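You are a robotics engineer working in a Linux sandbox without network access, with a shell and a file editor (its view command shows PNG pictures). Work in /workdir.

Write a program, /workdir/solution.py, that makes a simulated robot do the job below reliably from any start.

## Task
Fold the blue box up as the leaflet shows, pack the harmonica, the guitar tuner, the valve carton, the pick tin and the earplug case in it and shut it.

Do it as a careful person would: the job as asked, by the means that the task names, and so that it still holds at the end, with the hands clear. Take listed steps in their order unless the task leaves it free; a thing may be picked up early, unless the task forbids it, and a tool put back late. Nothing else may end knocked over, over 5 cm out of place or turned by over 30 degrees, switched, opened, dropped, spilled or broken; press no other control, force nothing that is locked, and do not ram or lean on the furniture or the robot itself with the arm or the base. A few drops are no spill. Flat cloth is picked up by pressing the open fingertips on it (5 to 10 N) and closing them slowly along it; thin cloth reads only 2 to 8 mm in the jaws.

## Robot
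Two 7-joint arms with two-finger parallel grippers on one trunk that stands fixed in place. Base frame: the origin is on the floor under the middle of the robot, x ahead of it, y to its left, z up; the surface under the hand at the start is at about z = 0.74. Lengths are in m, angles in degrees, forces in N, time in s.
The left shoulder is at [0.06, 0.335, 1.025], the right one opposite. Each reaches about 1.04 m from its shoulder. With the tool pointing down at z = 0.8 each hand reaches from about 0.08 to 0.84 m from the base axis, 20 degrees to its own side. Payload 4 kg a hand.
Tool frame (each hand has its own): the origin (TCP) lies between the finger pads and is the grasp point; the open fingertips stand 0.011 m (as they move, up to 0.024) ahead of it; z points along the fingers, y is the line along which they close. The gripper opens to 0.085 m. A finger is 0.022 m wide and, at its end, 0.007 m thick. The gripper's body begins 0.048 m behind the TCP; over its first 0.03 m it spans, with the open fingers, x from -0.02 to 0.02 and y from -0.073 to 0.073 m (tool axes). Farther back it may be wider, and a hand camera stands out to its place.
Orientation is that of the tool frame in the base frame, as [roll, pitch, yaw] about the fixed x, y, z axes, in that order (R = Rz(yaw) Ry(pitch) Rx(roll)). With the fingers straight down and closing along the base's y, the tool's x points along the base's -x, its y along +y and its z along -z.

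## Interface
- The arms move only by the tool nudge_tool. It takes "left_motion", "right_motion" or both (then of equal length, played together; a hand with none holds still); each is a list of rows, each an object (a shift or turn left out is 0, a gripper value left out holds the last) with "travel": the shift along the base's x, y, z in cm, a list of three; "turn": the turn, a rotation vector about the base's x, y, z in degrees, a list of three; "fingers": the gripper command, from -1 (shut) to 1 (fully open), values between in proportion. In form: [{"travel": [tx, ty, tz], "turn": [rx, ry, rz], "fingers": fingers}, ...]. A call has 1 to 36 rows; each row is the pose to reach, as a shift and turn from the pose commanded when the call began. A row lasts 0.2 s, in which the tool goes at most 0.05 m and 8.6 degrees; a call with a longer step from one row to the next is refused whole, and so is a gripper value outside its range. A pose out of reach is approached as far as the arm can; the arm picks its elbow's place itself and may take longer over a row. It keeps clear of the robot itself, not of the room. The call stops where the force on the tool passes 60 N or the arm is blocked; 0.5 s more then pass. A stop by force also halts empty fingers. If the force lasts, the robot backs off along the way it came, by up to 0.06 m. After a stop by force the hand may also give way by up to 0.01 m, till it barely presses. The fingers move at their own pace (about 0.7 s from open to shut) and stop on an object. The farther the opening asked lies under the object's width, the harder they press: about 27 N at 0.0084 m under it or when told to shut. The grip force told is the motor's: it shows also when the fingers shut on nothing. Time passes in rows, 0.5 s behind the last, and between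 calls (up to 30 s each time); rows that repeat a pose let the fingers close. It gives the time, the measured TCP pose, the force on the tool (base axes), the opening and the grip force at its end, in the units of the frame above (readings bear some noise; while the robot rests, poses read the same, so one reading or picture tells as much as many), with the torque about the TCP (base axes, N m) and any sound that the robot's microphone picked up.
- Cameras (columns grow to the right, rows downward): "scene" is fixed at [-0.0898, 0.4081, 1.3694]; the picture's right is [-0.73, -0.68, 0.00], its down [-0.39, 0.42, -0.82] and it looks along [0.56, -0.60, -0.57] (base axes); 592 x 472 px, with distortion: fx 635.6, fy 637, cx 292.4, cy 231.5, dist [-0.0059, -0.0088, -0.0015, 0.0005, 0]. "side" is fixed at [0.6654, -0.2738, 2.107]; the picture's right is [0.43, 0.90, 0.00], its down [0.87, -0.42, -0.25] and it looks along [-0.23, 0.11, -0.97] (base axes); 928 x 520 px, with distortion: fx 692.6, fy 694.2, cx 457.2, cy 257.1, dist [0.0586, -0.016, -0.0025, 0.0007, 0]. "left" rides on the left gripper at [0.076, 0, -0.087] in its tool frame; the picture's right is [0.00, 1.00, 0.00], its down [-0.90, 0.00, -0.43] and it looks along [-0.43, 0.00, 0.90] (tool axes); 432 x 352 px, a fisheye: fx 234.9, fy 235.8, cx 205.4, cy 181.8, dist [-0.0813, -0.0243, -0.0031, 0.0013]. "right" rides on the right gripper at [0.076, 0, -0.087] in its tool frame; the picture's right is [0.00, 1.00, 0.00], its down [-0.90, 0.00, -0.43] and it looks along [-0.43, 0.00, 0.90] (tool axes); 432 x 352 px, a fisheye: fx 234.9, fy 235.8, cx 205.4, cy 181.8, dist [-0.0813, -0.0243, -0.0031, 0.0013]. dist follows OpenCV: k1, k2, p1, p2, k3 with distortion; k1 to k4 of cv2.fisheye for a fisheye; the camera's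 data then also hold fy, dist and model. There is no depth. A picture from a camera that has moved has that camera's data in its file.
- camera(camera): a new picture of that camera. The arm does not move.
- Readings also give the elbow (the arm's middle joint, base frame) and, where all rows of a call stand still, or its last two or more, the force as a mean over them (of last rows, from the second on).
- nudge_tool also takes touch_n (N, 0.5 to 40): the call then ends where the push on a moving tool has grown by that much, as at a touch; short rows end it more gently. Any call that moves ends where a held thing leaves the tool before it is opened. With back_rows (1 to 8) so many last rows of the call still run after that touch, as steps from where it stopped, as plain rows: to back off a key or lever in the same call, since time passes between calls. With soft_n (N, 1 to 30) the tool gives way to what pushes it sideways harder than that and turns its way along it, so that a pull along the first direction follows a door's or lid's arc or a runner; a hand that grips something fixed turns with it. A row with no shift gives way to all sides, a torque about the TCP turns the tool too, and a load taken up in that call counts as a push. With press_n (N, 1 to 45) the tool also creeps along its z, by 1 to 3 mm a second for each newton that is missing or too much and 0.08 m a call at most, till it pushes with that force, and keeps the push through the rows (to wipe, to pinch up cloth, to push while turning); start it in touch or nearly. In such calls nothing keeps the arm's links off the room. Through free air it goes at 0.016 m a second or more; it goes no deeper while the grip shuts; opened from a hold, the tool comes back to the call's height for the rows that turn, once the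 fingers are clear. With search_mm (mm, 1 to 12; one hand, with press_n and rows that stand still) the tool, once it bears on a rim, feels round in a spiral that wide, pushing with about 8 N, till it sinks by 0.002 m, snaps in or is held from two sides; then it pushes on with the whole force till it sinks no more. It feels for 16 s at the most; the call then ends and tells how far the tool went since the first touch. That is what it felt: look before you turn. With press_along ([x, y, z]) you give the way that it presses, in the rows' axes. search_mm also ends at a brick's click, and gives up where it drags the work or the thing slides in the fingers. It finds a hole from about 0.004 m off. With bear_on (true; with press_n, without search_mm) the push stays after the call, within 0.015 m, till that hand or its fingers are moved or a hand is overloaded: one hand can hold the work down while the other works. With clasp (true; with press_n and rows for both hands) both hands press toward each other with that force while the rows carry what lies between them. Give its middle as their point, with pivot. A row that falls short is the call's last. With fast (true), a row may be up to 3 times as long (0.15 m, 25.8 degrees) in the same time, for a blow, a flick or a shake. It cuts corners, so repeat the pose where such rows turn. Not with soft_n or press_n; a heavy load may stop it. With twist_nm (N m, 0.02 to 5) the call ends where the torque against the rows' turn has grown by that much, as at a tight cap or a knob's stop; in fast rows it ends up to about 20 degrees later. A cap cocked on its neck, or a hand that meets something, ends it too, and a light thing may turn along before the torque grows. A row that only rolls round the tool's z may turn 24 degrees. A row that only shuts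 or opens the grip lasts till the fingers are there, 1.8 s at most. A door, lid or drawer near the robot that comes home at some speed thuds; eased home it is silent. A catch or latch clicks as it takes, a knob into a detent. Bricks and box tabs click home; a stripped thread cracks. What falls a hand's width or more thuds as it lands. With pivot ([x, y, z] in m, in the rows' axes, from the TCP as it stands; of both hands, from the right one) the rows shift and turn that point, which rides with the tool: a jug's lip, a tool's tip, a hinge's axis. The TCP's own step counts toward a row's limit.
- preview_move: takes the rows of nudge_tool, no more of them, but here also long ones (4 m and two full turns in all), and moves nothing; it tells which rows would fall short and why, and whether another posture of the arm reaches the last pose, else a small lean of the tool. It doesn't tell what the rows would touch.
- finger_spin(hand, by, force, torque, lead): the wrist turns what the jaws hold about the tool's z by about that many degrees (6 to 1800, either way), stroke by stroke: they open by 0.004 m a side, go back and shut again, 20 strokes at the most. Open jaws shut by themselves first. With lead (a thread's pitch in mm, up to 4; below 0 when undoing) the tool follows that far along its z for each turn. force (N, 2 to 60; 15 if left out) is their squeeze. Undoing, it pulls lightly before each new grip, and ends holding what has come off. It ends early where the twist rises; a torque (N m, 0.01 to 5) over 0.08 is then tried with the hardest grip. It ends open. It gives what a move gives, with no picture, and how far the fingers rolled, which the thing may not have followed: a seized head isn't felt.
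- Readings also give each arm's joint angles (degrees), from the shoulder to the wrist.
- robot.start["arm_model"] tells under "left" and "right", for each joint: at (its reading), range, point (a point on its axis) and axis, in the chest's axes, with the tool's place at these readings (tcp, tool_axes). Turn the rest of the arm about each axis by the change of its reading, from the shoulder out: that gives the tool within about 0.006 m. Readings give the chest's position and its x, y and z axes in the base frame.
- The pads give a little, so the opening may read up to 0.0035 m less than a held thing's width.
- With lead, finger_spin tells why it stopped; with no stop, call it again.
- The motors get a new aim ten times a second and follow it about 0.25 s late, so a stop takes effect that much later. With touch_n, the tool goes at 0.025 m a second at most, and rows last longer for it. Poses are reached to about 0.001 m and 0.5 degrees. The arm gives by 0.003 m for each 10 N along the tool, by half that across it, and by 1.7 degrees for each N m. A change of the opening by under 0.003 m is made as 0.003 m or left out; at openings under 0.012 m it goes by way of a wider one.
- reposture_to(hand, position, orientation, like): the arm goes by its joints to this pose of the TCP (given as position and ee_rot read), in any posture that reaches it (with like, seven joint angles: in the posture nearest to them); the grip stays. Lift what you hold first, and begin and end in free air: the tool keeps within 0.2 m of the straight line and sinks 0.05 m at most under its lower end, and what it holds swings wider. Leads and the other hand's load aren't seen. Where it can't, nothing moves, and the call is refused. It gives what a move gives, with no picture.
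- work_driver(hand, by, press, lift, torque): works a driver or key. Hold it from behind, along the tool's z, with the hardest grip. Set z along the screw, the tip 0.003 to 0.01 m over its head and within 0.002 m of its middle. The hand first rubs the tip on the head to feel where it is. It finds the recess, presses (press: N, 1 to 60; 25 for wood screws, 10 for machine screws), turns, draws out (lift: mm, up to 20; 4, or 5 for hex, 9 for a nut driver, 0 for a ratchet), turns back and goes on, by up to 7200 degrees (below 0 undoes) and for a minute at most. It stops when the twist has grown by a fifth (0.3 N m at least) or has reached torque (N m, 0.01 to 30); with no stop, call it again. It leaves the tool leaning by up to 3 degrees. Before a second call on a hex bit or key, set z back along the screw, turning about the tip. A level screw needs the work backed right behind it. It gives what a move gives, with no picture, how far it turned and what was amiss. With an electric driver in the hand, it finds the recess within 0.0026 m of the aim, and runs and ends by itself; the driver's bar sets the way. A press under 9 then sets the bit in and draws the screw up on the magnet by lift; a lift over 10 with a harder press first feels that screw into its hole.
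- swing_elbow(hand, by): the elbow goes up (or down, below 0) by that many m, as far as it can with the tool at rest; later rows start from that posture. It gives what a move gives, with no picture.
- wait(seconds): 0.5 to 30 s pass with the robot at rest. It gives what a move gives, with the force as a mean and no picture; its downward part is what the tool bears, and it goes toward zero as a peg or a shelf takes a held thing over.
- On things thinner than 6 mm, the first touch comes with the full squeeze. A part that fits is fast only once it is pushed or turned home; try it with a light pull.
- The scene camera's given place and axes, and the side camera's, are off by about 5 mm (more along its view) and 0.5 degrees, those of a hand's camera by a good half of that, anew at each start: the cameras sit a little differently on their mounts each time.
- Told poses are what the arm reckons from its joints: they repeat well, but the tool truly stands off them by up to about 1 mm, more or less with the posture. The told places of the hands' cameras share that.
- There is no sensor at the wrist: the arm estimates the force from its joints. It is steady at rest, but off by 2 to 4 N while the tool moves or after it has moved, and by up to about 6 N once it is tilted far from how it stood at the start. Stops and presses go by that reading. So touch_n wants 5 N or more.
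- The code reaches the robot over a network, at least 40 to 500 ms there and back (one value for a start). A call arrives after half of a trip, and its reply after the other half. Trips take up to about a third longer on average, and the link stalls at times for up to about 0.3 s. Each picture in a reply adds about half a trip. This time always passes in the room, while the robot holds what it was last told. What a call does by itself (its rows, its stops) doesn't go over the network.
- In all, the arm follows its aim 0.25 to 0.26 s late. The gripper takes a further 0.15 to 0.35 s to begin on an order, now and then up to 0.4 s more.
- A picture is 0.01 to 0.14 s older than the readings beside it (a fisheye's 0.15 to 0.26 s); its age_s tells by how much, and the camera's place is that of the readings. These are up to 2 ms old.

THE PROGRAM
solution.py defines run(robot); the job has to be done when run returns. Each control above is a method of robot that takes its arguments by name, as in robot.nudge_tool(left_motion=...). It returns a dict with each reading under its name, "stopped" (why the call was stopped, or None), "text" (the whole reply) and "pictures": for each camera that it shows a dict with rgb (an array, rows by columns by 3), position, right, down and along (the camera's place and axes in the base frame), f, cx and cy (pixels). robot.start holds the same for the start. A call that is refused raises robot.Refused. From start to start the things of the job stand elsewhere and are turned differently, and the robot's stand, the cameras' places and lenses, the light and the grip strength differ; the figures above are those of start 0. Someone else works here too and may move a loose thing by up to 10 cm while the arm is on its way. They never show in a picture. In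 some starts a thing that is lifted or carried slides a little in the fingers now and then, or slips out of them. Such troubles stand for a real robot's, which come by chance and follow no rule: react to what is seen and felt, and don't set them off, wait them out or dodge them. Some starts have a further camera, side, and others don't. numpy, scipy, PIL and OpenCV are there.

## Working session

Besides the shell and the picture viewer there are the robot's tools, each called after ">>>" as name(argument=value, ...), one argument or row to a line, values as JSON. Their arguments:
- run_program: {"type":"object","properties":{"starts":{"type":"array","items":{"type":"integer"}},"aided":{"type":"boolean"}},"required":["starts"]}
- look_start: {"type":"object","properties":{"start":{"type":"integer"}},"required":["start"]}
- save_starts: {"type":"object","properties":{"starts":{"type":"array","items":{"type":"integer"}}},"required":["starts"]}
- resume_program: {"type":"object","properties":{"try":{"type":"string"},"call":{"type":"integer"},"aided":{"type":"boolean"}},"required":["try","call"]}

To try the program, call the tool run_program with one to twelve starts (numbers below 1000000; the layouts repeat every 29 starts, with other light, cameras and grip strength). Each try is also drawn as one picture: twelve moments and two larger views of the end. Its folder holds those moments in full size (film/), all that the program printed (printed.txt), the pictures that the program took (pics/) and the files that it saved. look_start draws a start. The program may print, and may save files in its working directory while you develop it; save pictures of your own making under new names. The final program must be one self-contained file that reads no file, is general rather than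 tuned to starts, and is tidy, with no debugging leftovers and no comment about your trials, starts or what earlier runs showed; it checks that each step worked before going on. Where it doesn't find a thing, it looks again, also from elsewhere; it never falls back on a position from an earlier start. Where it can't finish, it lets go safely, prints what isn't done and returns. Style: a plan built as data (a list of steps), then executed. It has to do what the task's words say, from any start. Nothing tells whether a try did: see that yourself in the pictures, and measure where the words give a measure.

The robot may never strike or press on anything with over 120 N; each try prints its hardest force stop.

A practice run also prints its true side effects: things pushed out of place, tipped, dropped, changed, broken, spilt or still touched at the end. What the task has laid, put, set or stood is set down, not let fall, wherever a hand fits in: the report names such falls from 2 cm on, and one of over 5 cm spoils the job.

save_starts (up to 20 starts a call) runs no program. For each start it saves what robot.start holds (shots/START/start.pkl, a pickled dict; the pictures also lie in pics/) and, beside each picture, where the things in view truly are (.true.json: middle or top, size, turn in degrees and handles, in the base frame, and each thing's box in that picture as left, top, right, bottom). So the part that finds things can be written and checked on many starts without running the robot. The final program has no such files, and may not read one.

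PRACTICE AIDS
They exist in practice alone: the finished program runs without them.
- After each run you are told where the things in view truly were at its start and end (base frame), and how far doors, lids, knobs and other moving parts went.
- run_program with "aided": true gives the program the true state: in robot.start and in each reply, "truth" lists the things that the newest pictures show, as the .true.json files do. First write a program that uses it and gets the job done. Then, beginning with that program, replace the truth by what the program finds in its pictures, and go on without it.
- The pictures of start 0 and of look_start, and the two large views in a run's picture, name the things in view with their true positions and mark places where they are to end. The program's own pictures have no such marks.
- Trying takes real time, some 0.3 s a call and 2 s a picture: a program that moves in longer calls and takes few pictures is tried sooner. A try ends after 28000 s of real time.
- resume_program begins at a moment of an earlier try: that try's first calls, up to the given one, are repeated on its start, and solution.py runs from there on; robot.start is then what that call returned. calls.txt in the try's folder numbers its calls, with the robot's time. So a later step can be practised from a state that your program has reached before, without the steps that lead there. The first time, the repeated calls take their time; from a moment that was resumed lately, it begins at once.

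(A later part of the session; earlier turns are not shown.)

```bash
cd /workdir; cat solution.py; ls w; cd w && python -c "import dev"; wc -l built.py m*.py; cat dev.py; cat full.py
```

```text
import sys; sys.path.insert(0,'/workdir/w')
import full
def run(robot): full.run(robot,stop=19)
__pycache__
a.png
b.png
blank.npy
built.py
c.png
cam.py
close_ok.py
d.png
dev.py
fitk.py
fitk2.py
full.py
hooks.py
lay.py
lg.py
lg2.py
lib.py
logs
m1_rig.py
m2_vision.py
m3_things.py
m4_job.py
m5_fold.py
m6_pack.py
m7_plan.py
maps.pkl
mont.py
nw.sh
o2.py
orth.py
p.sh
pl.sh
probe1.py
q.py
rec.py
rp.py
sm.sh
sp.sh
states
stub.py
sub.py
surveys.pkl
swv.py
t1.py
t10.py
t11.py
t12.py
t13.py
t14.py
t15.py
t16.py
t17.py
t18.py
t19.py
t2.py
t20.pkl
t20.py
t20_old.pkl
t21.py
t3.py
t30.py
t31.py
t32.py
t33.py
t34.py
t35.py
t36.py
t4.py
t5.py
t6.py
t7.py
t8.py
t9.py
tr.py
tr.sh
vt.py
  1593 built.py
   324 m1_rig.py
   379 m2_vision.py
    89 m3_things.py
   226 m4_job.py
   270 m5_fold.py
   205 m6_pack.py
   100 m7_plan.py
    15 mont.py
  3201 total
"""development harness: builds the program from its parts, logs, saves and restores state"""
import pickle, os, sys, time, types, glob, numpy as np
np.set_printoptions(precision=1,suppress=True,linewidth=200)
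def build():
    src=''.join(open(f).read() for f in sorted(glob.glob('/workdir/w/m[0-9]_*.py')))
    m=types.ModuleType('M'); sys.modules['M']=m; exec(compile(src,'/workdir/w/built.py','exec'),m.__dict__)
    open('/workdir/w/built.py','w').write(src); return m
M=build()
def key(o): return '/workdir/w/states/%.1f_%s.pkl'%(o['t'],'_'.join('%.1f'%x for x in o['left_joint angles'][:3]+o['right_joint angles'][:3]))
def nearest(o):
    v=lambda f:np.array([float(x) for x in os.path.basename(f)[:-4].split('_')])
    want=v(key(o)); fs=glob.glob('/workdir/w/states/*.pkl'); d=[np.abs((v(f)-want)*[.1,1,1,1,1,1,1]).sum() for f in fs]
    if min(d)>1.0: print('STATE MISMATCH',min(d))
    return fs[int(np.argmin(d))]
class Spy:
    def __init__(s,robot):
        s.r=robot; s.start=robot.start; s.Refused=robot.Refused; s.n=0; s.T={}; s.fresh=set(); s.job=None; s.last=robot.start; s.log=[]; s.verbose=True; s.skip=(); s.note(robot.start); s.t0=time.time()
    def note(s,o):
        t=o.get('truth')
        if t is None: return
        s.fresh=set()
        for x in t: s.T[x['name']]=x; s.fresh.add(x['name'])
    def ang(s,skip=()):
        return ' '.join(f"{''.join(w[0] for w in n[9:].split()) if len(n[9:].split())>1 else n[9:]}={t['now']:.0f}" for n,t in sorted(s.T.items()) if n.startswith('blue box') and 'now' in t and n in s.fresh and abs(t['now'])>0.6 and not any(k in n for k in s.skip))
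    def __getattr__(s,name):
        def f(**kw):
            o=getattr(s.r,name)(**kw); s.n+=1; s.note(o); j=s.job
            if 'left_position' in o: s.last=o
            if name!='camera' and 'left_position' in o and j is not None and j.box is not None:
                hs=[h for h in M.HANDS if h+'_motion' in kw]
                txt=''
                for h in hs:
                    a=j.arms[h]; a.read(o)
                    txt+=f" {h[0].upper()}{j.tip(h)} F{np.round(j.force(h)).astype(int)}"+(f" w{a.opening:.1f}" if a.opening>0.5 else '')
                b=s.T.get('blue box')
                if b and 'blue box' in s.fresh: txt+=f" box{j.box.local(np.array(b['centre'])*1000)[:2]}{M.wrap(b['yaw']-j.box.yaw):.0f}"+(f"/tilt{b['tilt']}" if b['tilt'] else '')
                if name=='swing_elbow': txt+=' SWING'
                if (name=='swing_elbow' or 'right' in hs) and o['right_elbow'][1]*1000<j.rig.wall+110: txt+=f" ROOM{o['right_elbow'][1]*1000-j.rig.wall:.0f}"
                extra=[l[:110] for l in o['text'].split('\n') if l and not l.startswith(('stops so far','hardest press','t:','left_','right_','chest','left joints','right joints'))]
                if s.verbose or extra: print(f"{s.n}",txt,s.ang(),*extra,flush=True)
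                s.log.append((name,kw,{k:v for k,v in o.items() if k not in('pictures','text')},{h:(j.arms[h].aim_tcp,j.arms[h].aim_axes) for h in M.HANDS}))
            return o
        return f
    def true_frame(s):
        b=s.T['blue box']; c=np.array(b['centre'])*1000; yaw=b['yaw']
        A=[];B=[]
        for n,p in (('back wall',(0,81.6)),('front wall',(0,-81.6)),('left side',(-96.6,0)),('right side',(96.6,0))):
            if 'blue box '+n in s.fresh: A.append(p); B.append(np.array(s.T['blue box '+n]['pivot'][:2])*1000)
        if len(A)>=3:
            A=np.array(A+[(0,0)]);B=np.array(B+[c[:2]]);a=A-A.mean(0);b=B-B.mean(0)
            y=np.degrees(np.arctan2((a[:,0]*b[:,1]-a[:,1]*b[:,0]).sum(),(a*b).sum())); yaw=np.clip(M.wrap(y-yaw),-.5,.5)+yaw
            c[:2]=B.mean(0)-M.turn(M.Z,yaw)[:2,:2]@A.mean(0)
        return M.Frame([c[0],c[1],740.],yaw)
    def mark(s,label):
        j=s.job; j.rig.robot=None
        pickle.dump((j,s.n,label),open(key(s.last),'wb')); j.rig.robot=s
        print(f"== {label}: call {s.n} t={s.last['t']:.0f} wall={time.time()-s.t0:.0f}",s.ang(),flush=True)
        pickle.dump(s.log,open('log.pkl','wb'))
def begin(robot):
    s=Spy(robot)
    if robot.start['t']>0:
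        j,s.n,label=pickle.load(open(nearest(robot.start),'rb')); j.rig.robot=s; print('resumed after',label)
        st=pickle.load(open('/workdir/shots/1/start.pkl','rb'))
        for h,a in j.arms.items():
            if not hasattr(a,'model'): a.model=st['arm_model'][h]
    else:
        j=M.Job(s); label=None
    s.job=j
    return s,j,label
"""runs the plan with logging against the truth; resumable after any step"""
import sys,os,builtins,traceback; sys.path.insert(0,'/workdir/w')
from dev import *
import dev
SHORT={'near side':'ns','far side':'fs','near back ear':'nbe','far back ear':'fbe','near front ear':'nfe','far front ear':'ffe','front wall':'fw','wall top':'wt','inner wall':'iw','near wing':'nw','far wing':'fwg','flap':'flap','back wall':'bw','lid':'lid'}
def tname(n):
    n=n.replace('near','right').replace('far','left').replace('wing','lid wing')
    return 'blue box '+{'flap':'tuck flap'}.get(n,n)
def run(robot,stop=None,hook=None):
    out=open('log.txt','w'); real=builtins.print
    def log(*a,**k): k.pop('flush',0); real(*a,file=out,flush=True,**k)
    dev.print=log; M.print=log
    s,j,label=begin(robot); s.verbose=True; s.skip=()
    first=0 if label is None else label+1
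    inspect=M.Job.inspect
    def logged(self,*a):
        try: inspect(self,*a)
        finally:
            txt=''
            if 'blue box' in s.T:
                t=s.true_frame(); e=t.local(self.box.origin); txt=f"err({e[0]:.1f},{e[1]:.1f},{M.wrap(self.box.yaw-t.yaw):.1f})"
            def tr(n):
                c=[v for k,v in s.T.items() if k==tname(n) or n=='flap' and 'flap' in k]
                return f"/{c[0]['now']:.0f}" if c else ''
            l=s.T.get('box leaflet')
            if l and self.leaflet:
                l0=s.__dict__.setdefault('l0',l); d=np.linalg.norm(np.subtract(l['centre'],l0['centre']))*1000
                if d>2.5: txt+=f' LEAFLET{d:.0f}'
            log(f"## box({self.box.origin[0]:.0f},{self.box.origin[1]:.0f},{self.box.yaw%360:.0f}) {txt} out",*[f"{v.outline_error(self.box,self.angles):.2f}" for v in self.views],*[f"{SHORT[n]}{a:.0f}{tr(n)}" for n,a in self.angles.items()])
    M.Job.inspect=logged
    view=M.Rig.view
    def seen(self,hand):
        v=view(self,hand); a=self.arms[hand]
        if hand=='left' and 15<a.opening<70:
            for n in M.THINGS:
                t=s.T.get(n)
                if t and n in s.fresh:
                    d=(np.array(t['centre'])*1000-a.tip)@a.axes
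                    if np.linalg.norm(d)<60: log('## held',n,d,'tilt',t['tilt'],'w%.1f'%a.opening)
        return v
    M.Rig.view=seen
    sight=M.Job.sight
    def sighted(self,view,thing,around,reach):
        sc,f=sight(self,view,thing,around,reach); n=[k for k in M.THINGS if M.THINGS[k].colour is thing.colour and sorted(M.THINGS[k].size)==sorted(thing.size)]
        t=s.T.get(n[0]) if n else None
        (reach!=100) and log(f'## see{reach} {sc:.2f}',f.local(np.array(t['centre'])*1000)[:2].round().astype(int) if t else f.origin)
        return sc,f
    M.Job.sight=sighted
    if not isinstance(j.packed,dict): j.packed={n:M.vec(*j.box.world(M.vec(*M.PLACES[n][0],20)),25) for n in list(M.PLACES)[:first-22]}
    if not hasattr(j.rig,'wall'):
        j.rig.wall=M.table_end(j.obstacles,j.box)
        for a in j.arms.values(): a.chest=M.vec(0,0,1.0247)
    inside=M.Job.find_inside
    def found(self,thing):
        f=inside(self,thing); n=[k for k in M.THINGS if M.THINGS[k] is thing][0]; t=s.T.get(n)
        if f: log('## in',n[:3],self.box.local(f.origin).round().astype(int),'true',self.box.local(np.array(t['centre'])*1000).round().astype(int) if t else '')
        return f
    M.Job.find_inside=found
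    if hook: hook(s,j,log)
    try:
        for k,step in list(enumerate(M.PLAN))[first:]:
            log(f"-- {k} {step.what}")
            act=step.action
            def action(job,*a,act=act):
                try: act(job,*a)
                except M.Failed as e: log('!! Failed:',e); raise
            step.action=action
            f=not M.carry_out(j,step)
            v,j.views=j.views,[]; s.mark(k); j.views=v
            if f: real('NOT DONE',k,step.what,f); return
            if stop is not None and k>=stop: break
        real('done t=%.0f wall=%.0f'%(s.last['t'],time.time()-s.t0))
    except Exception as e:
        log(traceback.format_exc()); real('EXC',k,step.what,repr(e)[:200])
```

```bash
cd /workdir/w; sed -n 1,520p built.py
```

```text
"""Folds a roll-end mailer box from its flat blank, packs five things in it and shuts it.

Lengths are in mm and angles in degrees. The box frame has its origin on the table under
the middle of the box's floor, x toward the near side wall, y toward the lid and z up.
"""
import copy

import cv2
import numpy as np
from scipy.spatial.transform import Rotation

LEFT, RIGHT = "left", "right"
HANDS = (LEFT, RIGHT)
OTHER = {LEFT: RIGHT, RIGHT: LEFT}
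X, Y, Z = np.eye(3)


class Failed(Exception):
    """A step could not be done."""


def vec(*values):
    return np.array(values, float)


def unit(v):
    return np.asarray(v, float) / np.linalg.norm(v)


def sin(degrees):
    return np.sin(np.radians(degrees))


def cos(degrees):
    return np.cos(np.radians(degrees))


def wrap(degrees, period=360.0):
    return (degrees + period / 2) % period - period / 2


def turn(axis, degrees):
    return Rotation.from_rotvec(unit(axis) * np.radians(degrees)).as_matrix()


def rotvec(matrix):
    return Rotation.from_matrix(matrix).as_rotvec(degrees=True)


def from_rotvec(degrees):
    return Rotation.from_rotvec(degrees, degrees=True).as_matrix()


def upright(x_axis, lean=(0, 0)):
    """Tool axes for fingers that point down, the wrist leaning by the given (x, y) degrees."""
    x_axis = unit(x_axis)
    axes = np.column_stack([x_axis, np.cross(-Z, x_axis), -Z])
    return from_rotvec(np.cross(Z, vec(lean[0], lean[1], 0))) @ axes


def heading_and_lean(axes):
    """The inverse of upright."""
    up = -axes[:, 2]
    lean = up[:2] / max(np.linalg.norm(up[:2]), 1e-9) * np.degrees(np.arccos(np.clip(up[2], -1, 1)))
    x_axis = from_rotvec(-np.cross(Z, vec(*lean, 0))) @ axes[:, 0]
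    return np.degrees(np.arctan2(x_axis[1], x_axis[0])), lean


class Frame:
    """A place and heading on the table."""

    def __init__(self, origin, yaw):
        self.origin, self.yaw, self.axes = vec(*origin), float(yaw), turn(Z, yaw)

    def world(self, points):
        return np.asarray(points, float) @ self.axes.T + self.origin

    def local(self, points):
        return (np.asarray(points, float) - self.origin) @ self.axes

    def moved(self, shift, yaw=0.0):
        return Frame(self.world(vec(shift[0], shift[1], 0)), self.yaw + yaw)


# ---------------------------------------------------------------------------- the robot

FULL_OPENING = 85.0
FINGER_HALF_WIDTH = 11.0
FINGER_THICKNESS = 7.0
TIP_TO_WRIST = 333.0
CAMERA_FROM_TIP = vec(76, 0, -111)
# The wrist's least and greatest distance from its shoulder, and its least distance from the other upper arm.
EASY_REACH = (256.0, 708.0, 155.0)
FULL_REACH = (249.0, 725.0, 135.0)
ELBOW_ROOM = 110.0  # from the wall
SHOULDER_ROOM = 165.0  # from the other hand's camera
JOINT_GIVE = vec(1.07, 1.07, 1.07, 1.07, 1.5, 1.5, 1.5)  # mrad for each N m
SLACK_ROLL = {LEFT: -15.0, RIGHT: 18.0}  # the tool's heading, against the arm's, with the last joint centred


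def tip_ahead(opening):
    """How far the fingertips stand ahead of the TCP."""
    return np.sqrt(57.5 ** 2 - (opening / 2 - 5.6) ** 2) - 33.0


class Arm:
    """One arm's commanded pose, last readings and kinematics, in the base frame."""

    def __init__(self, name, start):
        self.name = name
        self.model, self.chest = start["arm_model"][name], vec(*start["chest position"])
        self.shoulder = (self.chest + self.model["point"][1]) * 1000
        self.other_upper_arm = self.shoulder * (1, -1, 1) + X * 70
        self.read(start)
        self.aim_tcp, self.aim_axes, self.aim_opening = self.tcp, self.axes, min(self.opening, FULL_OPENING)

    def read(self, reply):
        self.tcp = vec(*reply[self.name + "_position"]) * 1000
        self.axes = Rotation.from_euler("xyz", reply[self.name + "_ee_rot"], degrees=True).as_matrix()
        self.force = vec(*reply[self.name + "_force"])
        self.opening = reply[self.name + "_grip_width"] * 1000
        self.joints = vec(*reply[self.name + "_joint angles"])
        self.elbow = vec(*reply[self.name + "_elbow"]) * 1000

    @property
    def tip(self):
        return self.tcp + self.axes[:, 2] * tip_ahead(self.opening)

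    @property
    def aim_tip(self):
        return self.aim_tcp + self.aim_axes[:, 2] * tip_ahead(self.aim_opening)

    def finger_balls(self):
        """Balls (x, y, z, radius) that cover the fingers."""
        half, ahead = self.opening / 2, tip_ahead(self.opening)
        links = ((half + 3, ahead - 6, 14), (half + 5, ahead - 22, 17), (half + 14, ahead - 42, 21),
                 (half / 2 + 36, -35, 22), (half / 4 + 50, -54, 20), (25, -55, 32))
        return [vec(*self.tcp + self.axes @ (0, side * y, z), radius) for side in (1, -1) for y, z, radius in links]

    def balls(self):
        """Balls that cover the arm from the fingertips to the elbow."""
        body = ((0, -90, 58), (76, -100, 40), (0, -145, 65), (0, -200, 75), (0, -255, 80))
        forearm = np.linspace(self.tip - self.axes[:, 2] * TIP_TO_WRIST, self.elbow, 7)
        return (self.finger_balls() + [vec(*self.tcp + self.axes @ (x, 0, z), radius) for x, z, radius in body]
                + [vec(*point, 85) for point in forearm])

    def chain(self, joints):
        """At these joint angles: the elbow's place, and how each joint shifts (in m) and turns the tool."""
        points, axes = np.vstack([self.model["point"], self.model["tcp"]]), np.array(self.model["axis"], float)
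        for k, angle in enumerate(joints - self.model["at"]):
            spin = turn(axes[k], angle)
            points[k + 1:] = points[k] + (points[k + 1:] - points[k]) @ spin.T
            axes[k + 1:] = axes[k + 1:] @ spin.T
        return (self.chest + points[3]) * 1000, np.cross(axes, points[-1] - points[:-1]), axes

    def give(self, force):
        """How far the fingertip yields to a force on it, in the arm's present posture."""
        levers, along = self.chain(self.joints)[1], self.axes[:, 2]
        return levers.T @ (JOINT_GIVE * (levers @ force)) + 0.11 * force + 0.2 * along * (along @ force)

    def elbow_path(self, rows):
        """Where the elbow will be after each row, since the arm turns its joints no more than it must."""
        joints, tcp, axes, path = self.joints, self.aim_tcp, self.aim_axes, []
        for new_tcp, new_axes, _ in rows:
            change = np.concatenate([(new_tcp - tcp) / 1000, np.radians(rotvec(new_axes @ axes.T))])
            joints = joints + np.degrees(change @ np.linalg.pinv(np.hstack(self.chain(joints)[1:]), 0.02))
            tcp, axes = new_tcp, new_axes
            path.append(self.chain(joints)[0])

    def elbow_out(self):
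        """How far the elbow stands to the right of the upright plane through shoulder and wrist."""
        out = self.tip - self.axes[:, 2] * TIP_TO_WRIST - self.shoulder
        return (self.elbow - self.shoulder) @ unit(np.cross(out, Z))

    def is_twisted(self):
        """Whether the posture has drifted so far that some joint may soon meet its stop."""
        return abs(self.joints[2]) > 75 or abs(self.joints[4]) > 80 or self.joints[5] < 0

    def stretch(self, tips, axes):
        """The distance from the shoulder to the wrist."""
        return np.linalg.norm(tips - axes[:, 2] * TIP_TO_WRIST - self.shoulder, axis=-1)

    def overreach(self, tips, axes, reach=EASY_REACH):
        """By how much the wrist would be out of its bounds, at the worst of the points."""
        stretches = self.stretch(tips, axes)
        gaps = np.linalg.norm((tips - axes[:, 2] * TIP_TO_WRIST - self.other_upper_arm)[..., :2], axis=-1)
        return np.max(np.abs(stretches - np.clip(stretches, *reach[:2])) + np.maximum(reach[2] - gaps, 0))

    def slack_heading(self, tip, axes):
        out = tip - axes[:, 2] * TIP_TO_WRIST - self.shoulder
        return np.degrees(np.arctan2(out[1], out[0])) + SLACK_ROLL[self.name]

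    def roll(self, tip, axes):
        """About how far the last joint stands off the middle of its range."""
        return wrap(heading_and_lean(axes)[0] - self.slack_heading(tip, axes))

    def within_reach(self, tips, axes, about=None, reach=EASY_REACH):
        """The given tool axes, tilted (about an axis, if one is given) no more than the wrist needs at these points."""
        if not self.overreach(tips, axes, reach):
            return axes
        about = np.cross(Z, np.atleast_2d(tips).mean(axis=0) - self.shoulder) if about is None else about
        return min((turn(about, sign * angle) @ axes for angle in range(0, 41) for sign in (1, -1)),
                   key=lambda option: self.overreach(tips, option, reach))

    def viewpoint(self, target, x_axis, height):
        """The pose from which the hand's camera sees the target clear of the fingers, from that far above."""
        about = np.cross(Z, target - self.shoulder)
        for angle in range(0, -61, -2):
            axes = turn(about, angle) @ upright(x_axis)
            tip = target + axes @ (vec(0.2 * height, 0, -height) - CAMERA_FROM_TIP)
            if self.stretch(tip, axes) < EASY_REACH[1] - 15:
                break
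        return tip, self.within_reach(tip, axes)

    def halfway(self, first, second):
        """The pose between two others by which the last joint keeps off its stop."""
        lean = (heading_and_lean(first[1])[1] + heading_and_lean(second[1])[1]) / 2
        a, b = (self.slack_heading(*pose) + self.roll(*pose) for pose in (first, second))
        tip, middle = (first[0] + second[0]) / 2, (a + b) / 2
        return tip, self.within_reach(tip, upright(vec(cos(middle), sin(middle), 0), lean))


class Rig:
    """Moves the fingertips along paths. A waypoint is (tip, tool axes, opening); None keeps a value."""

    def __init__(self, robot):
        self.robot = robot
        self.arms = {name: Arm(name, robot.start) for name in HANDS}
        self.mounts = {name: np.zeros(7) for name in HANDS}
        self.wood_hues = {name: vec(*WOOD_HUE) for name in HANDS}
        self.sounds = []
        right = self.arms[RIGHT]
        self.wall = min(right.elbow[1] - 25, right.shoulder[1] - 90) - ELBOW_ROOM  # its y, a safe guess until it is seen

    def call(self, control, **arguments):
        try:
            reply = getattr(self.robot, control)(**arguments)
        except self.robot.Refused as refusal:
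            raise Failed(f"{control} was refused: {refusal}") from refusal
        if LEFT + "_position" in reply:
            for arm in self.arms.values():
                arm.read(reply)
        self.sounds += [line for line in reply["text"].splitlines() if line.startswith("heard")]
        return reply

    def wait(self, seconds):
        self.call("wait", seconds=seconds)

    def view(self, hand):
        """A picture from that hand's camera, once the arm has come to rest."""
        self.wait(0.5)
        picture = self.call("camera", camera=hand)["pictures"][hand]
        blockers = self.arms[hand].finger_balls() + self.arms[OTHER[hand]].balls()
        return View(picture, self.mounts[hand], self.wood_hues[hand], blockers)

    def reposture(self, hand, tip, axes, like):
        arm = self.arms[hand]
        tcp = tip - axes[:, 2] * tip_ahead(arm.aim_opening)
        self.call("reposture_to", hand=hand, position=(tcp / 1000).tolist(), like=list(like),
                  orientation=Rotation.from_matrix(axes).as_euler("xyz", degrees=True).tolist())
        arm.aim_tcp, arm.aim_axes = arm.tcp, arm.axes

    def rows(self, hand, path, step):
        arm = self.arms[hand]
        tcp, axes, opening = arm.aim_tcp, arm.aim_axes, arm.aim_opening
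        rows = []
        for waypoint in path:
            tip, new_axes, new_opening = (list(waypoint) + [None, None])[:3]
            opening = opening if new_opening is None else new_opening
            ahead = tip_ahead(opening)
            start = tcp + axes[:, 2] * ahead
            tip = start if tip is None else tip
            new_axes = arm.within_reach(tip, axes if new_axes is None else new_axes, reach=FULL_REACH)
            spin = rotvec(new_axes @ axes.T)
            length = np.linalg.norm(tip - start) + np.radians(np.linalg.norm(spin)) * ahead
            count = max(1, int(np.ceil(max(length / step, np.linalg.norm(spin) / 8.0))))
            for part in np.arange(1, count + 1) / count:
                row_axes = from_rotvec(spin * part) @ axes
                rows.append((start + (tip - start) * part - row_axes[:, 2] * ahead, row_axes, opening))
            tcp, axes = rows[-1][:2]
        return rows

    def rows_clear_of_wall(self, rows):
        """Swings the right elbow up if these rows would bring it near the wall. Returns how many to play next."""
        arm = self.arms[RIGHT]

        def too_near():
            return np.flatnonzero(arm.elbow_path(rows)[:, 1] < self.wall + ELBOW_ROOM)
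        near = too_near()
        if len(near) and arm.elbow_out() > 40:
            self.call("swing_elbow", hand=RIGHT, by=0.2)
            near = too_near()
        return max(near[0], 2) if len(near) else len(rows)

    def move(self, paths, step=45.0, **options):
        """Plays the hands' paths together. Returns why the motion stopped early, or None."""
        rows = {hand: self.rows(hand, path, step) for hand, path in paths.items()}
        count, first = max(map(len, rows.values())), 0
        while first < count:
            parts = {hand: [r[min(k, len(r) - 1)] for k in range(first, min(first + 36, count))]
                     for hand, r in rows.items()}
            length = self.rows_clear_of_wall(parts[RIGHT]) if RIGHT in parts else 36
            parts, first = {hand: part[:length] for hand, part in parts.items()}, first + length
            motions = {hand + "_motion": [self.row(self.arms[hand], *row) for row in part]
                       for hand, part in parts.items()}
            reply = self.call("nudge_tool", **motions, **options)
            stopped = reply["stopped"] or ("out of reach" if "out of reach" in reply["text"] else None)
            for hand, part in parts.items():
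                arm = self.arms[hand]
                arm.aim_tcp, arm.aim_axes, arm.aim_opening = part[-1]
            if stopped:
                for hand, arm in self.arms.items():
                    if reply["stopped"] or hand + " hand out of reach" in reply["text"]:
                        arm.aim_tcp, arm.aim_axes = arm.tcp, arm.axes
                return stopped
        return None

    @staticmethod
    def row(arm, tcp, axes, opening):
        return {"travel": ((tcp - arm.aim_tcp) / 10).tolist(),
                "turn": rotvec(axes @ arm.aim_axes.T).tolist(),
                "fingers": float(np.clip(2 * opening / FULL_OPENING - 1, -1, 1))}



# ---------------------------------------------------------------------------- the box as a model

TABLE = 740.0
BOARD = 3.2


class Panel:
    """One panel of the blank. Its outline and crease are given as they lie in the flat blank."""

    def __init__(self, parent, hinge, out, corners):
        self.parent, self.hinge, self.out = parent, vec(*hinge, BOARD / 2), vec(*out, 0)
        self.corners = vec(*corners)
        ends = np.roll(self.corners, -1, axis=0)
        self.outline = np.vstack([np.linspace(a, b, int(np.linalg.norm(b - a) // 14) + 1, endpoint=False)
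                                  for a, b in zip(self.corners, ends)])

    def on_crease(self, points):
        return np.abs((points - self.hinge[:2]) @ self.out[:2]) < (0.01 if self.parent else 0)

    def holds(self, points):
        """Which of the flat points lie within the outline, which is convex."""
        sides = np.roll(self.corners, -1, axis=0) - self.corners
        offsets = points[:, None] - self.corners
        turns = sides[:, 0] * offsets[..., 1] - sides[:, 1] * offsets[..., 0]
        return (turns > 0).all(axis=1) | (turns < 0).all(axis=1)


def mirrored(half):
    return list(half) + [(-x, y) for x, y in half[::-1]]


def blank_panels():
    panels = {
        "floor": Panel(None, (0, 0), (0, 0), mirrored([(96.6, -81.6), (96.6, 81.6)])),
        "front wall": Panel("floor", (0, -81.6), (0, -1), mirrored([(98.2, -81.6), (98.2, -134.6)])),
        "wall top": Panel("front wall", (0, -134.6), (0, -1), mirrored([(93, -134.6), (93, -141.4)])),
        "inner wall": Panel("wall top", (0, -141.4), (0, -1), mirrored([(92.5, -141.4), (90, -192.8)])),
        "back wall": Panel("floor", (0, 81.6), (0, 1), mirrored([(96, 81.6), (96, 134.8)])),
        "lid": Panel("back wall", (0, 134.8), (0, 1), mirrored([(92, 134.8), (92, 288)])),
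        "flap": Panel("lid", (0, 288), (0, 1), mirrored([(87, 288), (75, 332.5)]))}
    for name, sx in (("near", 1), ("far", -1)):
        def at(*corners):
            return [(sx * x, y) for x, y in corners]
        side = name + " side"
        panels[side] = Panel("floor", (sx * 96.6, 0), (sx, 0), at((96.6, -78.2), (149.6, -78.2), (149.6, 78.2), (96.6, 78.2)))
        for end, sy in (("front", -1), ("back", 1)):
            ear = [(x, sy * y) for x, y in ((99.8, 78.2), (148, 78.2), (148, 119), (138.5, 137), (99.8, 137))]
            panels[f"{name} {end} ear"] = Panel(side, (0, sy * 78.2), (0, sy), at(*ear))
        panels[name + " wing"] = Panel("lid", (sx * 92, 0), (sx, 0), at(
            (92, 141), (101, 145), (113, 155), (125, 170), (137, 190), (137, 263), (92, 279)))
    return panels


PANELS = blank_panels()
SLOTS = vec(*[[(sx * x, y, BOARD) for x, y in ((35, -77), (71.5, -77), (71.5, -72.4), (35, -72.4))] for sx in (1, -1)])


def cut_edges(name):
    """Which stretches of a panel's outline are cut, and show brown, and not creased."""
    starts = PANELS[name].outline
    ends = np.roll(starts, -1, axis=0)
    creases = [panel for other, panel in PANELS.items() if name in (other, panel.parent)]
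    return ~np.any([panel.on_crease(starts) & panel.on_crease(ends) for panel in creases], axis=0)


CUT = {name: cut_edges(name) for name in PANELS}


def place_panels(frame, angles):
    """Each panel's rotation and shift from the flat blank into the base frame."""
    places = {}
    for name, panel in PANELS.items():
        axes, shift = places.get(panel.parent, (frame.axes, frame.origin))
        if angles.get(name):
            fold = turn(np.cross(panel.out, Z), angles[name])
            axes, shift = axes @ fold, shift + axes @ (panel.hinge - fold @ panel.hinge)
        places[name] = axes, shift
    return places


# ---------------------------------------------------------------------------- seeing

MOUNT_DOUBT = vec(3, 3, 3, 0.3, 0.3, 0.3, 0.5)
WOOD_HUE = (0.16, -0.36)  # log(red / green) and log(blue / green) of the table top, without a colour cast


def ramp(values, zero, one):
    return np.clip((values - zero) / (one - zero), 0, 1).astype(np.float32)


class View:
    """A hand camera's picture.

    The mount holds what the camera's told place is off by (shift, turn), and how far blur moves edges.
    It and the table's hue are shared by all pictures of one camera.
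    The blockers are balls (x, y, z, radius) that cover the robot's own arms.
    """

    def __init__(self, picture, mount, wood_hue, blockers):
        self.rgb = np.asarray(picture["rgb"], np.float32)
        self.lens = {key: picture[key] for key in ("f", "fy", "cx", "cy", "dist")}
        self.told = vec(*picture["position"]) * 1000, np.column_stack([picture[k] for k in ("right", "down", "along")])
        self.mount, self.wood_hue = mount, wood_hue
        reds, blues = self.rgb[..., 0], self.rgb[..., 2]
        self.blue = np.clip(((blues - reds) / (blues + reds + 12) - 0.03) / 0.36 + 0.5, 0, 1)
        self.clear = self.unblocked(blockers)
        self.logs = np.log(self.rgb + 8)

    def hue(self):
        """How much redder and how much bluer each pixel is than the table."""
        return [np.float32(self.logs[..., k] - self.logs[..., 1] - wood) for k, wood in zip((0, 2), self.wood_hue)]

    def near_hue(self, redness, blueness, spread):
        hue = self.hue()
        return ramp(np.hypot(hue[0] - redness, hue[1] - blueness), 1.3 * spread, 0.7 * spread)

    def wood(self):
        return self.near_hue(0, 0, 0.15) * ramp(self.rgb[..., 0], 85, 115)

    def ground(self):
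        """Where the picture shows table or card, in shade and glare too."""
        reds = self.rgb[..., 0]
        return np.max([self.near_hue(0, 0, 0.17) * ramp(reds, 25, 45), ramp(reds, 215, 240), self.blue], axis=0)

    def glare(self):
        white = cv2.morphologyEx(np.float32(self.rgb.min(axis=2) > 210), cv2.MORPH_OPEN, np.ones((7, 7)))
        return cv2.dilate(white, np.ones((9, 9)))

    def place(self):
        position, axes = self.told
        return position + axes @ self.mount[:3], axes @ from_rotvec(self.mount[3:6])

    def spread(self, angle):
        return angle * np.polyval(list(self.lens["dist"])[::-1] + [1.0], angle ** 2)

    def project(self, points):
        position, axes = self.place()
        local = (points - position) @ axes
        off = np.maximum(np.hypot(local[..., 0], local[..., 1]), 1e-9)
        scale = self.spread(np.minimum(np.arctan2(off, local[..., 2]), 1.3)) / off
        lens = self.lens
        return local[..., :2] * scale[..., None] * (lens["f"], lens["fy"]) + (lens["cx"], lens["cy"])

    def unblocked(self, blockers):
        lens, (position, axes) = self.lens, self.place()
        rows, columns = np.indices(self.blue.shape)
        flat = np.dstack([(columns - lens["cx"]) / lens["f"], (rows - lens["cy"]) / lens["fy"]])
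        off = np.maximum(np.linalg.norm(flat, axis=2), 1e-9)
        angle = np.interp(off, self.spread(np.linspace(0, 1.3, 99)), np.linspace(0, 1.3, 99))
        rays = np.dstack([flat * (np.sin(angle) / off)[..., None], np.cos(angle)]) @ axes.T
        clear = (angle < 1.08) & (rows > 1) & (columns > 1) & (rows < rows.max() - 1) & (columns < columns.max() - 1)
        for ball in blockers:
            toward_ball = ball[:3] - position
            clear &= rays @ toward_ball < np.sqrt(max(toward_ball @ toward_ball - ball[3] ** 2, 1.0))
        return clear

    def without(self, balls):
        """The same picture, with what lies in these balls out of sight."""
        view = copy.copy(self)
        view.clear = self.clear & self.unblocked(balls)
        return view

    def sample(self, image, points):
        """The image's values at points of the room, and whether each point is in sight."""
        pixels = self.project(points).astype(np.float32)
        return (cv2.remap(image, pixels, None, cv2.INTER_LINEAR),
                cv2.remap(self.clear.astype(np.uint8), pixels, None, cv2.INTER_NEAREST) > 0)

    def rims(self, frame, angles):
        """The stretches of each panel's cut edges that this camera sees."""
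        eye, places, seen = self.place()[0], place_panels(frame, angles), {}
        for name, (axes, shift) in places.items():
            starts = PANELS[name].outline
            ends = np.roll(starts, -1, axis=0)
            middles, outward = (starts + ends) / 2, (ends - starts) @ [[0, -1], [1, 0]]
            outward *= np.sign(np.sum(outward * (middles - starts.mean(axis=0)), axis=1))[:, None]
            facing = np.sum(outward * (((eye - shift) @ axes)[:2] - middles), axis=1) > 0
            rolled_in = name.endswith("front ear") and angles.get("wall top", 0) > 60
            index = np.flatnonzero(CUT[name] & facing & (not rolled_in))
            points = np.column_stack([middles[index], np.full(len(index), BOARD / 2)]) @ axes.T + shift
            for other, (other_axes, other_shift) in places.items():
                if other != name and len(index):
                    near, far = (eye - other_shift) @ other_axes, (points - other_shift) @ other_axes
                    face = BOARD if near[2] > BOARD / 2 else 0.0
                    with np.errstate(all="ignore"):
                        part = (face - near[2]) / (far[:, 2] - near[2])
                        hidden = (part > 0) & (part < 1) & PANELS[other].holds((near + part[:, None] * (far - near))[:, :2])
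                    index, points = index[~hidden], points[~hidden]
            seen[name] = index
        return seen

    def drawn(self, frame, angles, rims=None, fine=3):
        """How blue each pixel would be if the box stood so."""
        rims = self.rims(frame, angles) if rims is None else rims
```

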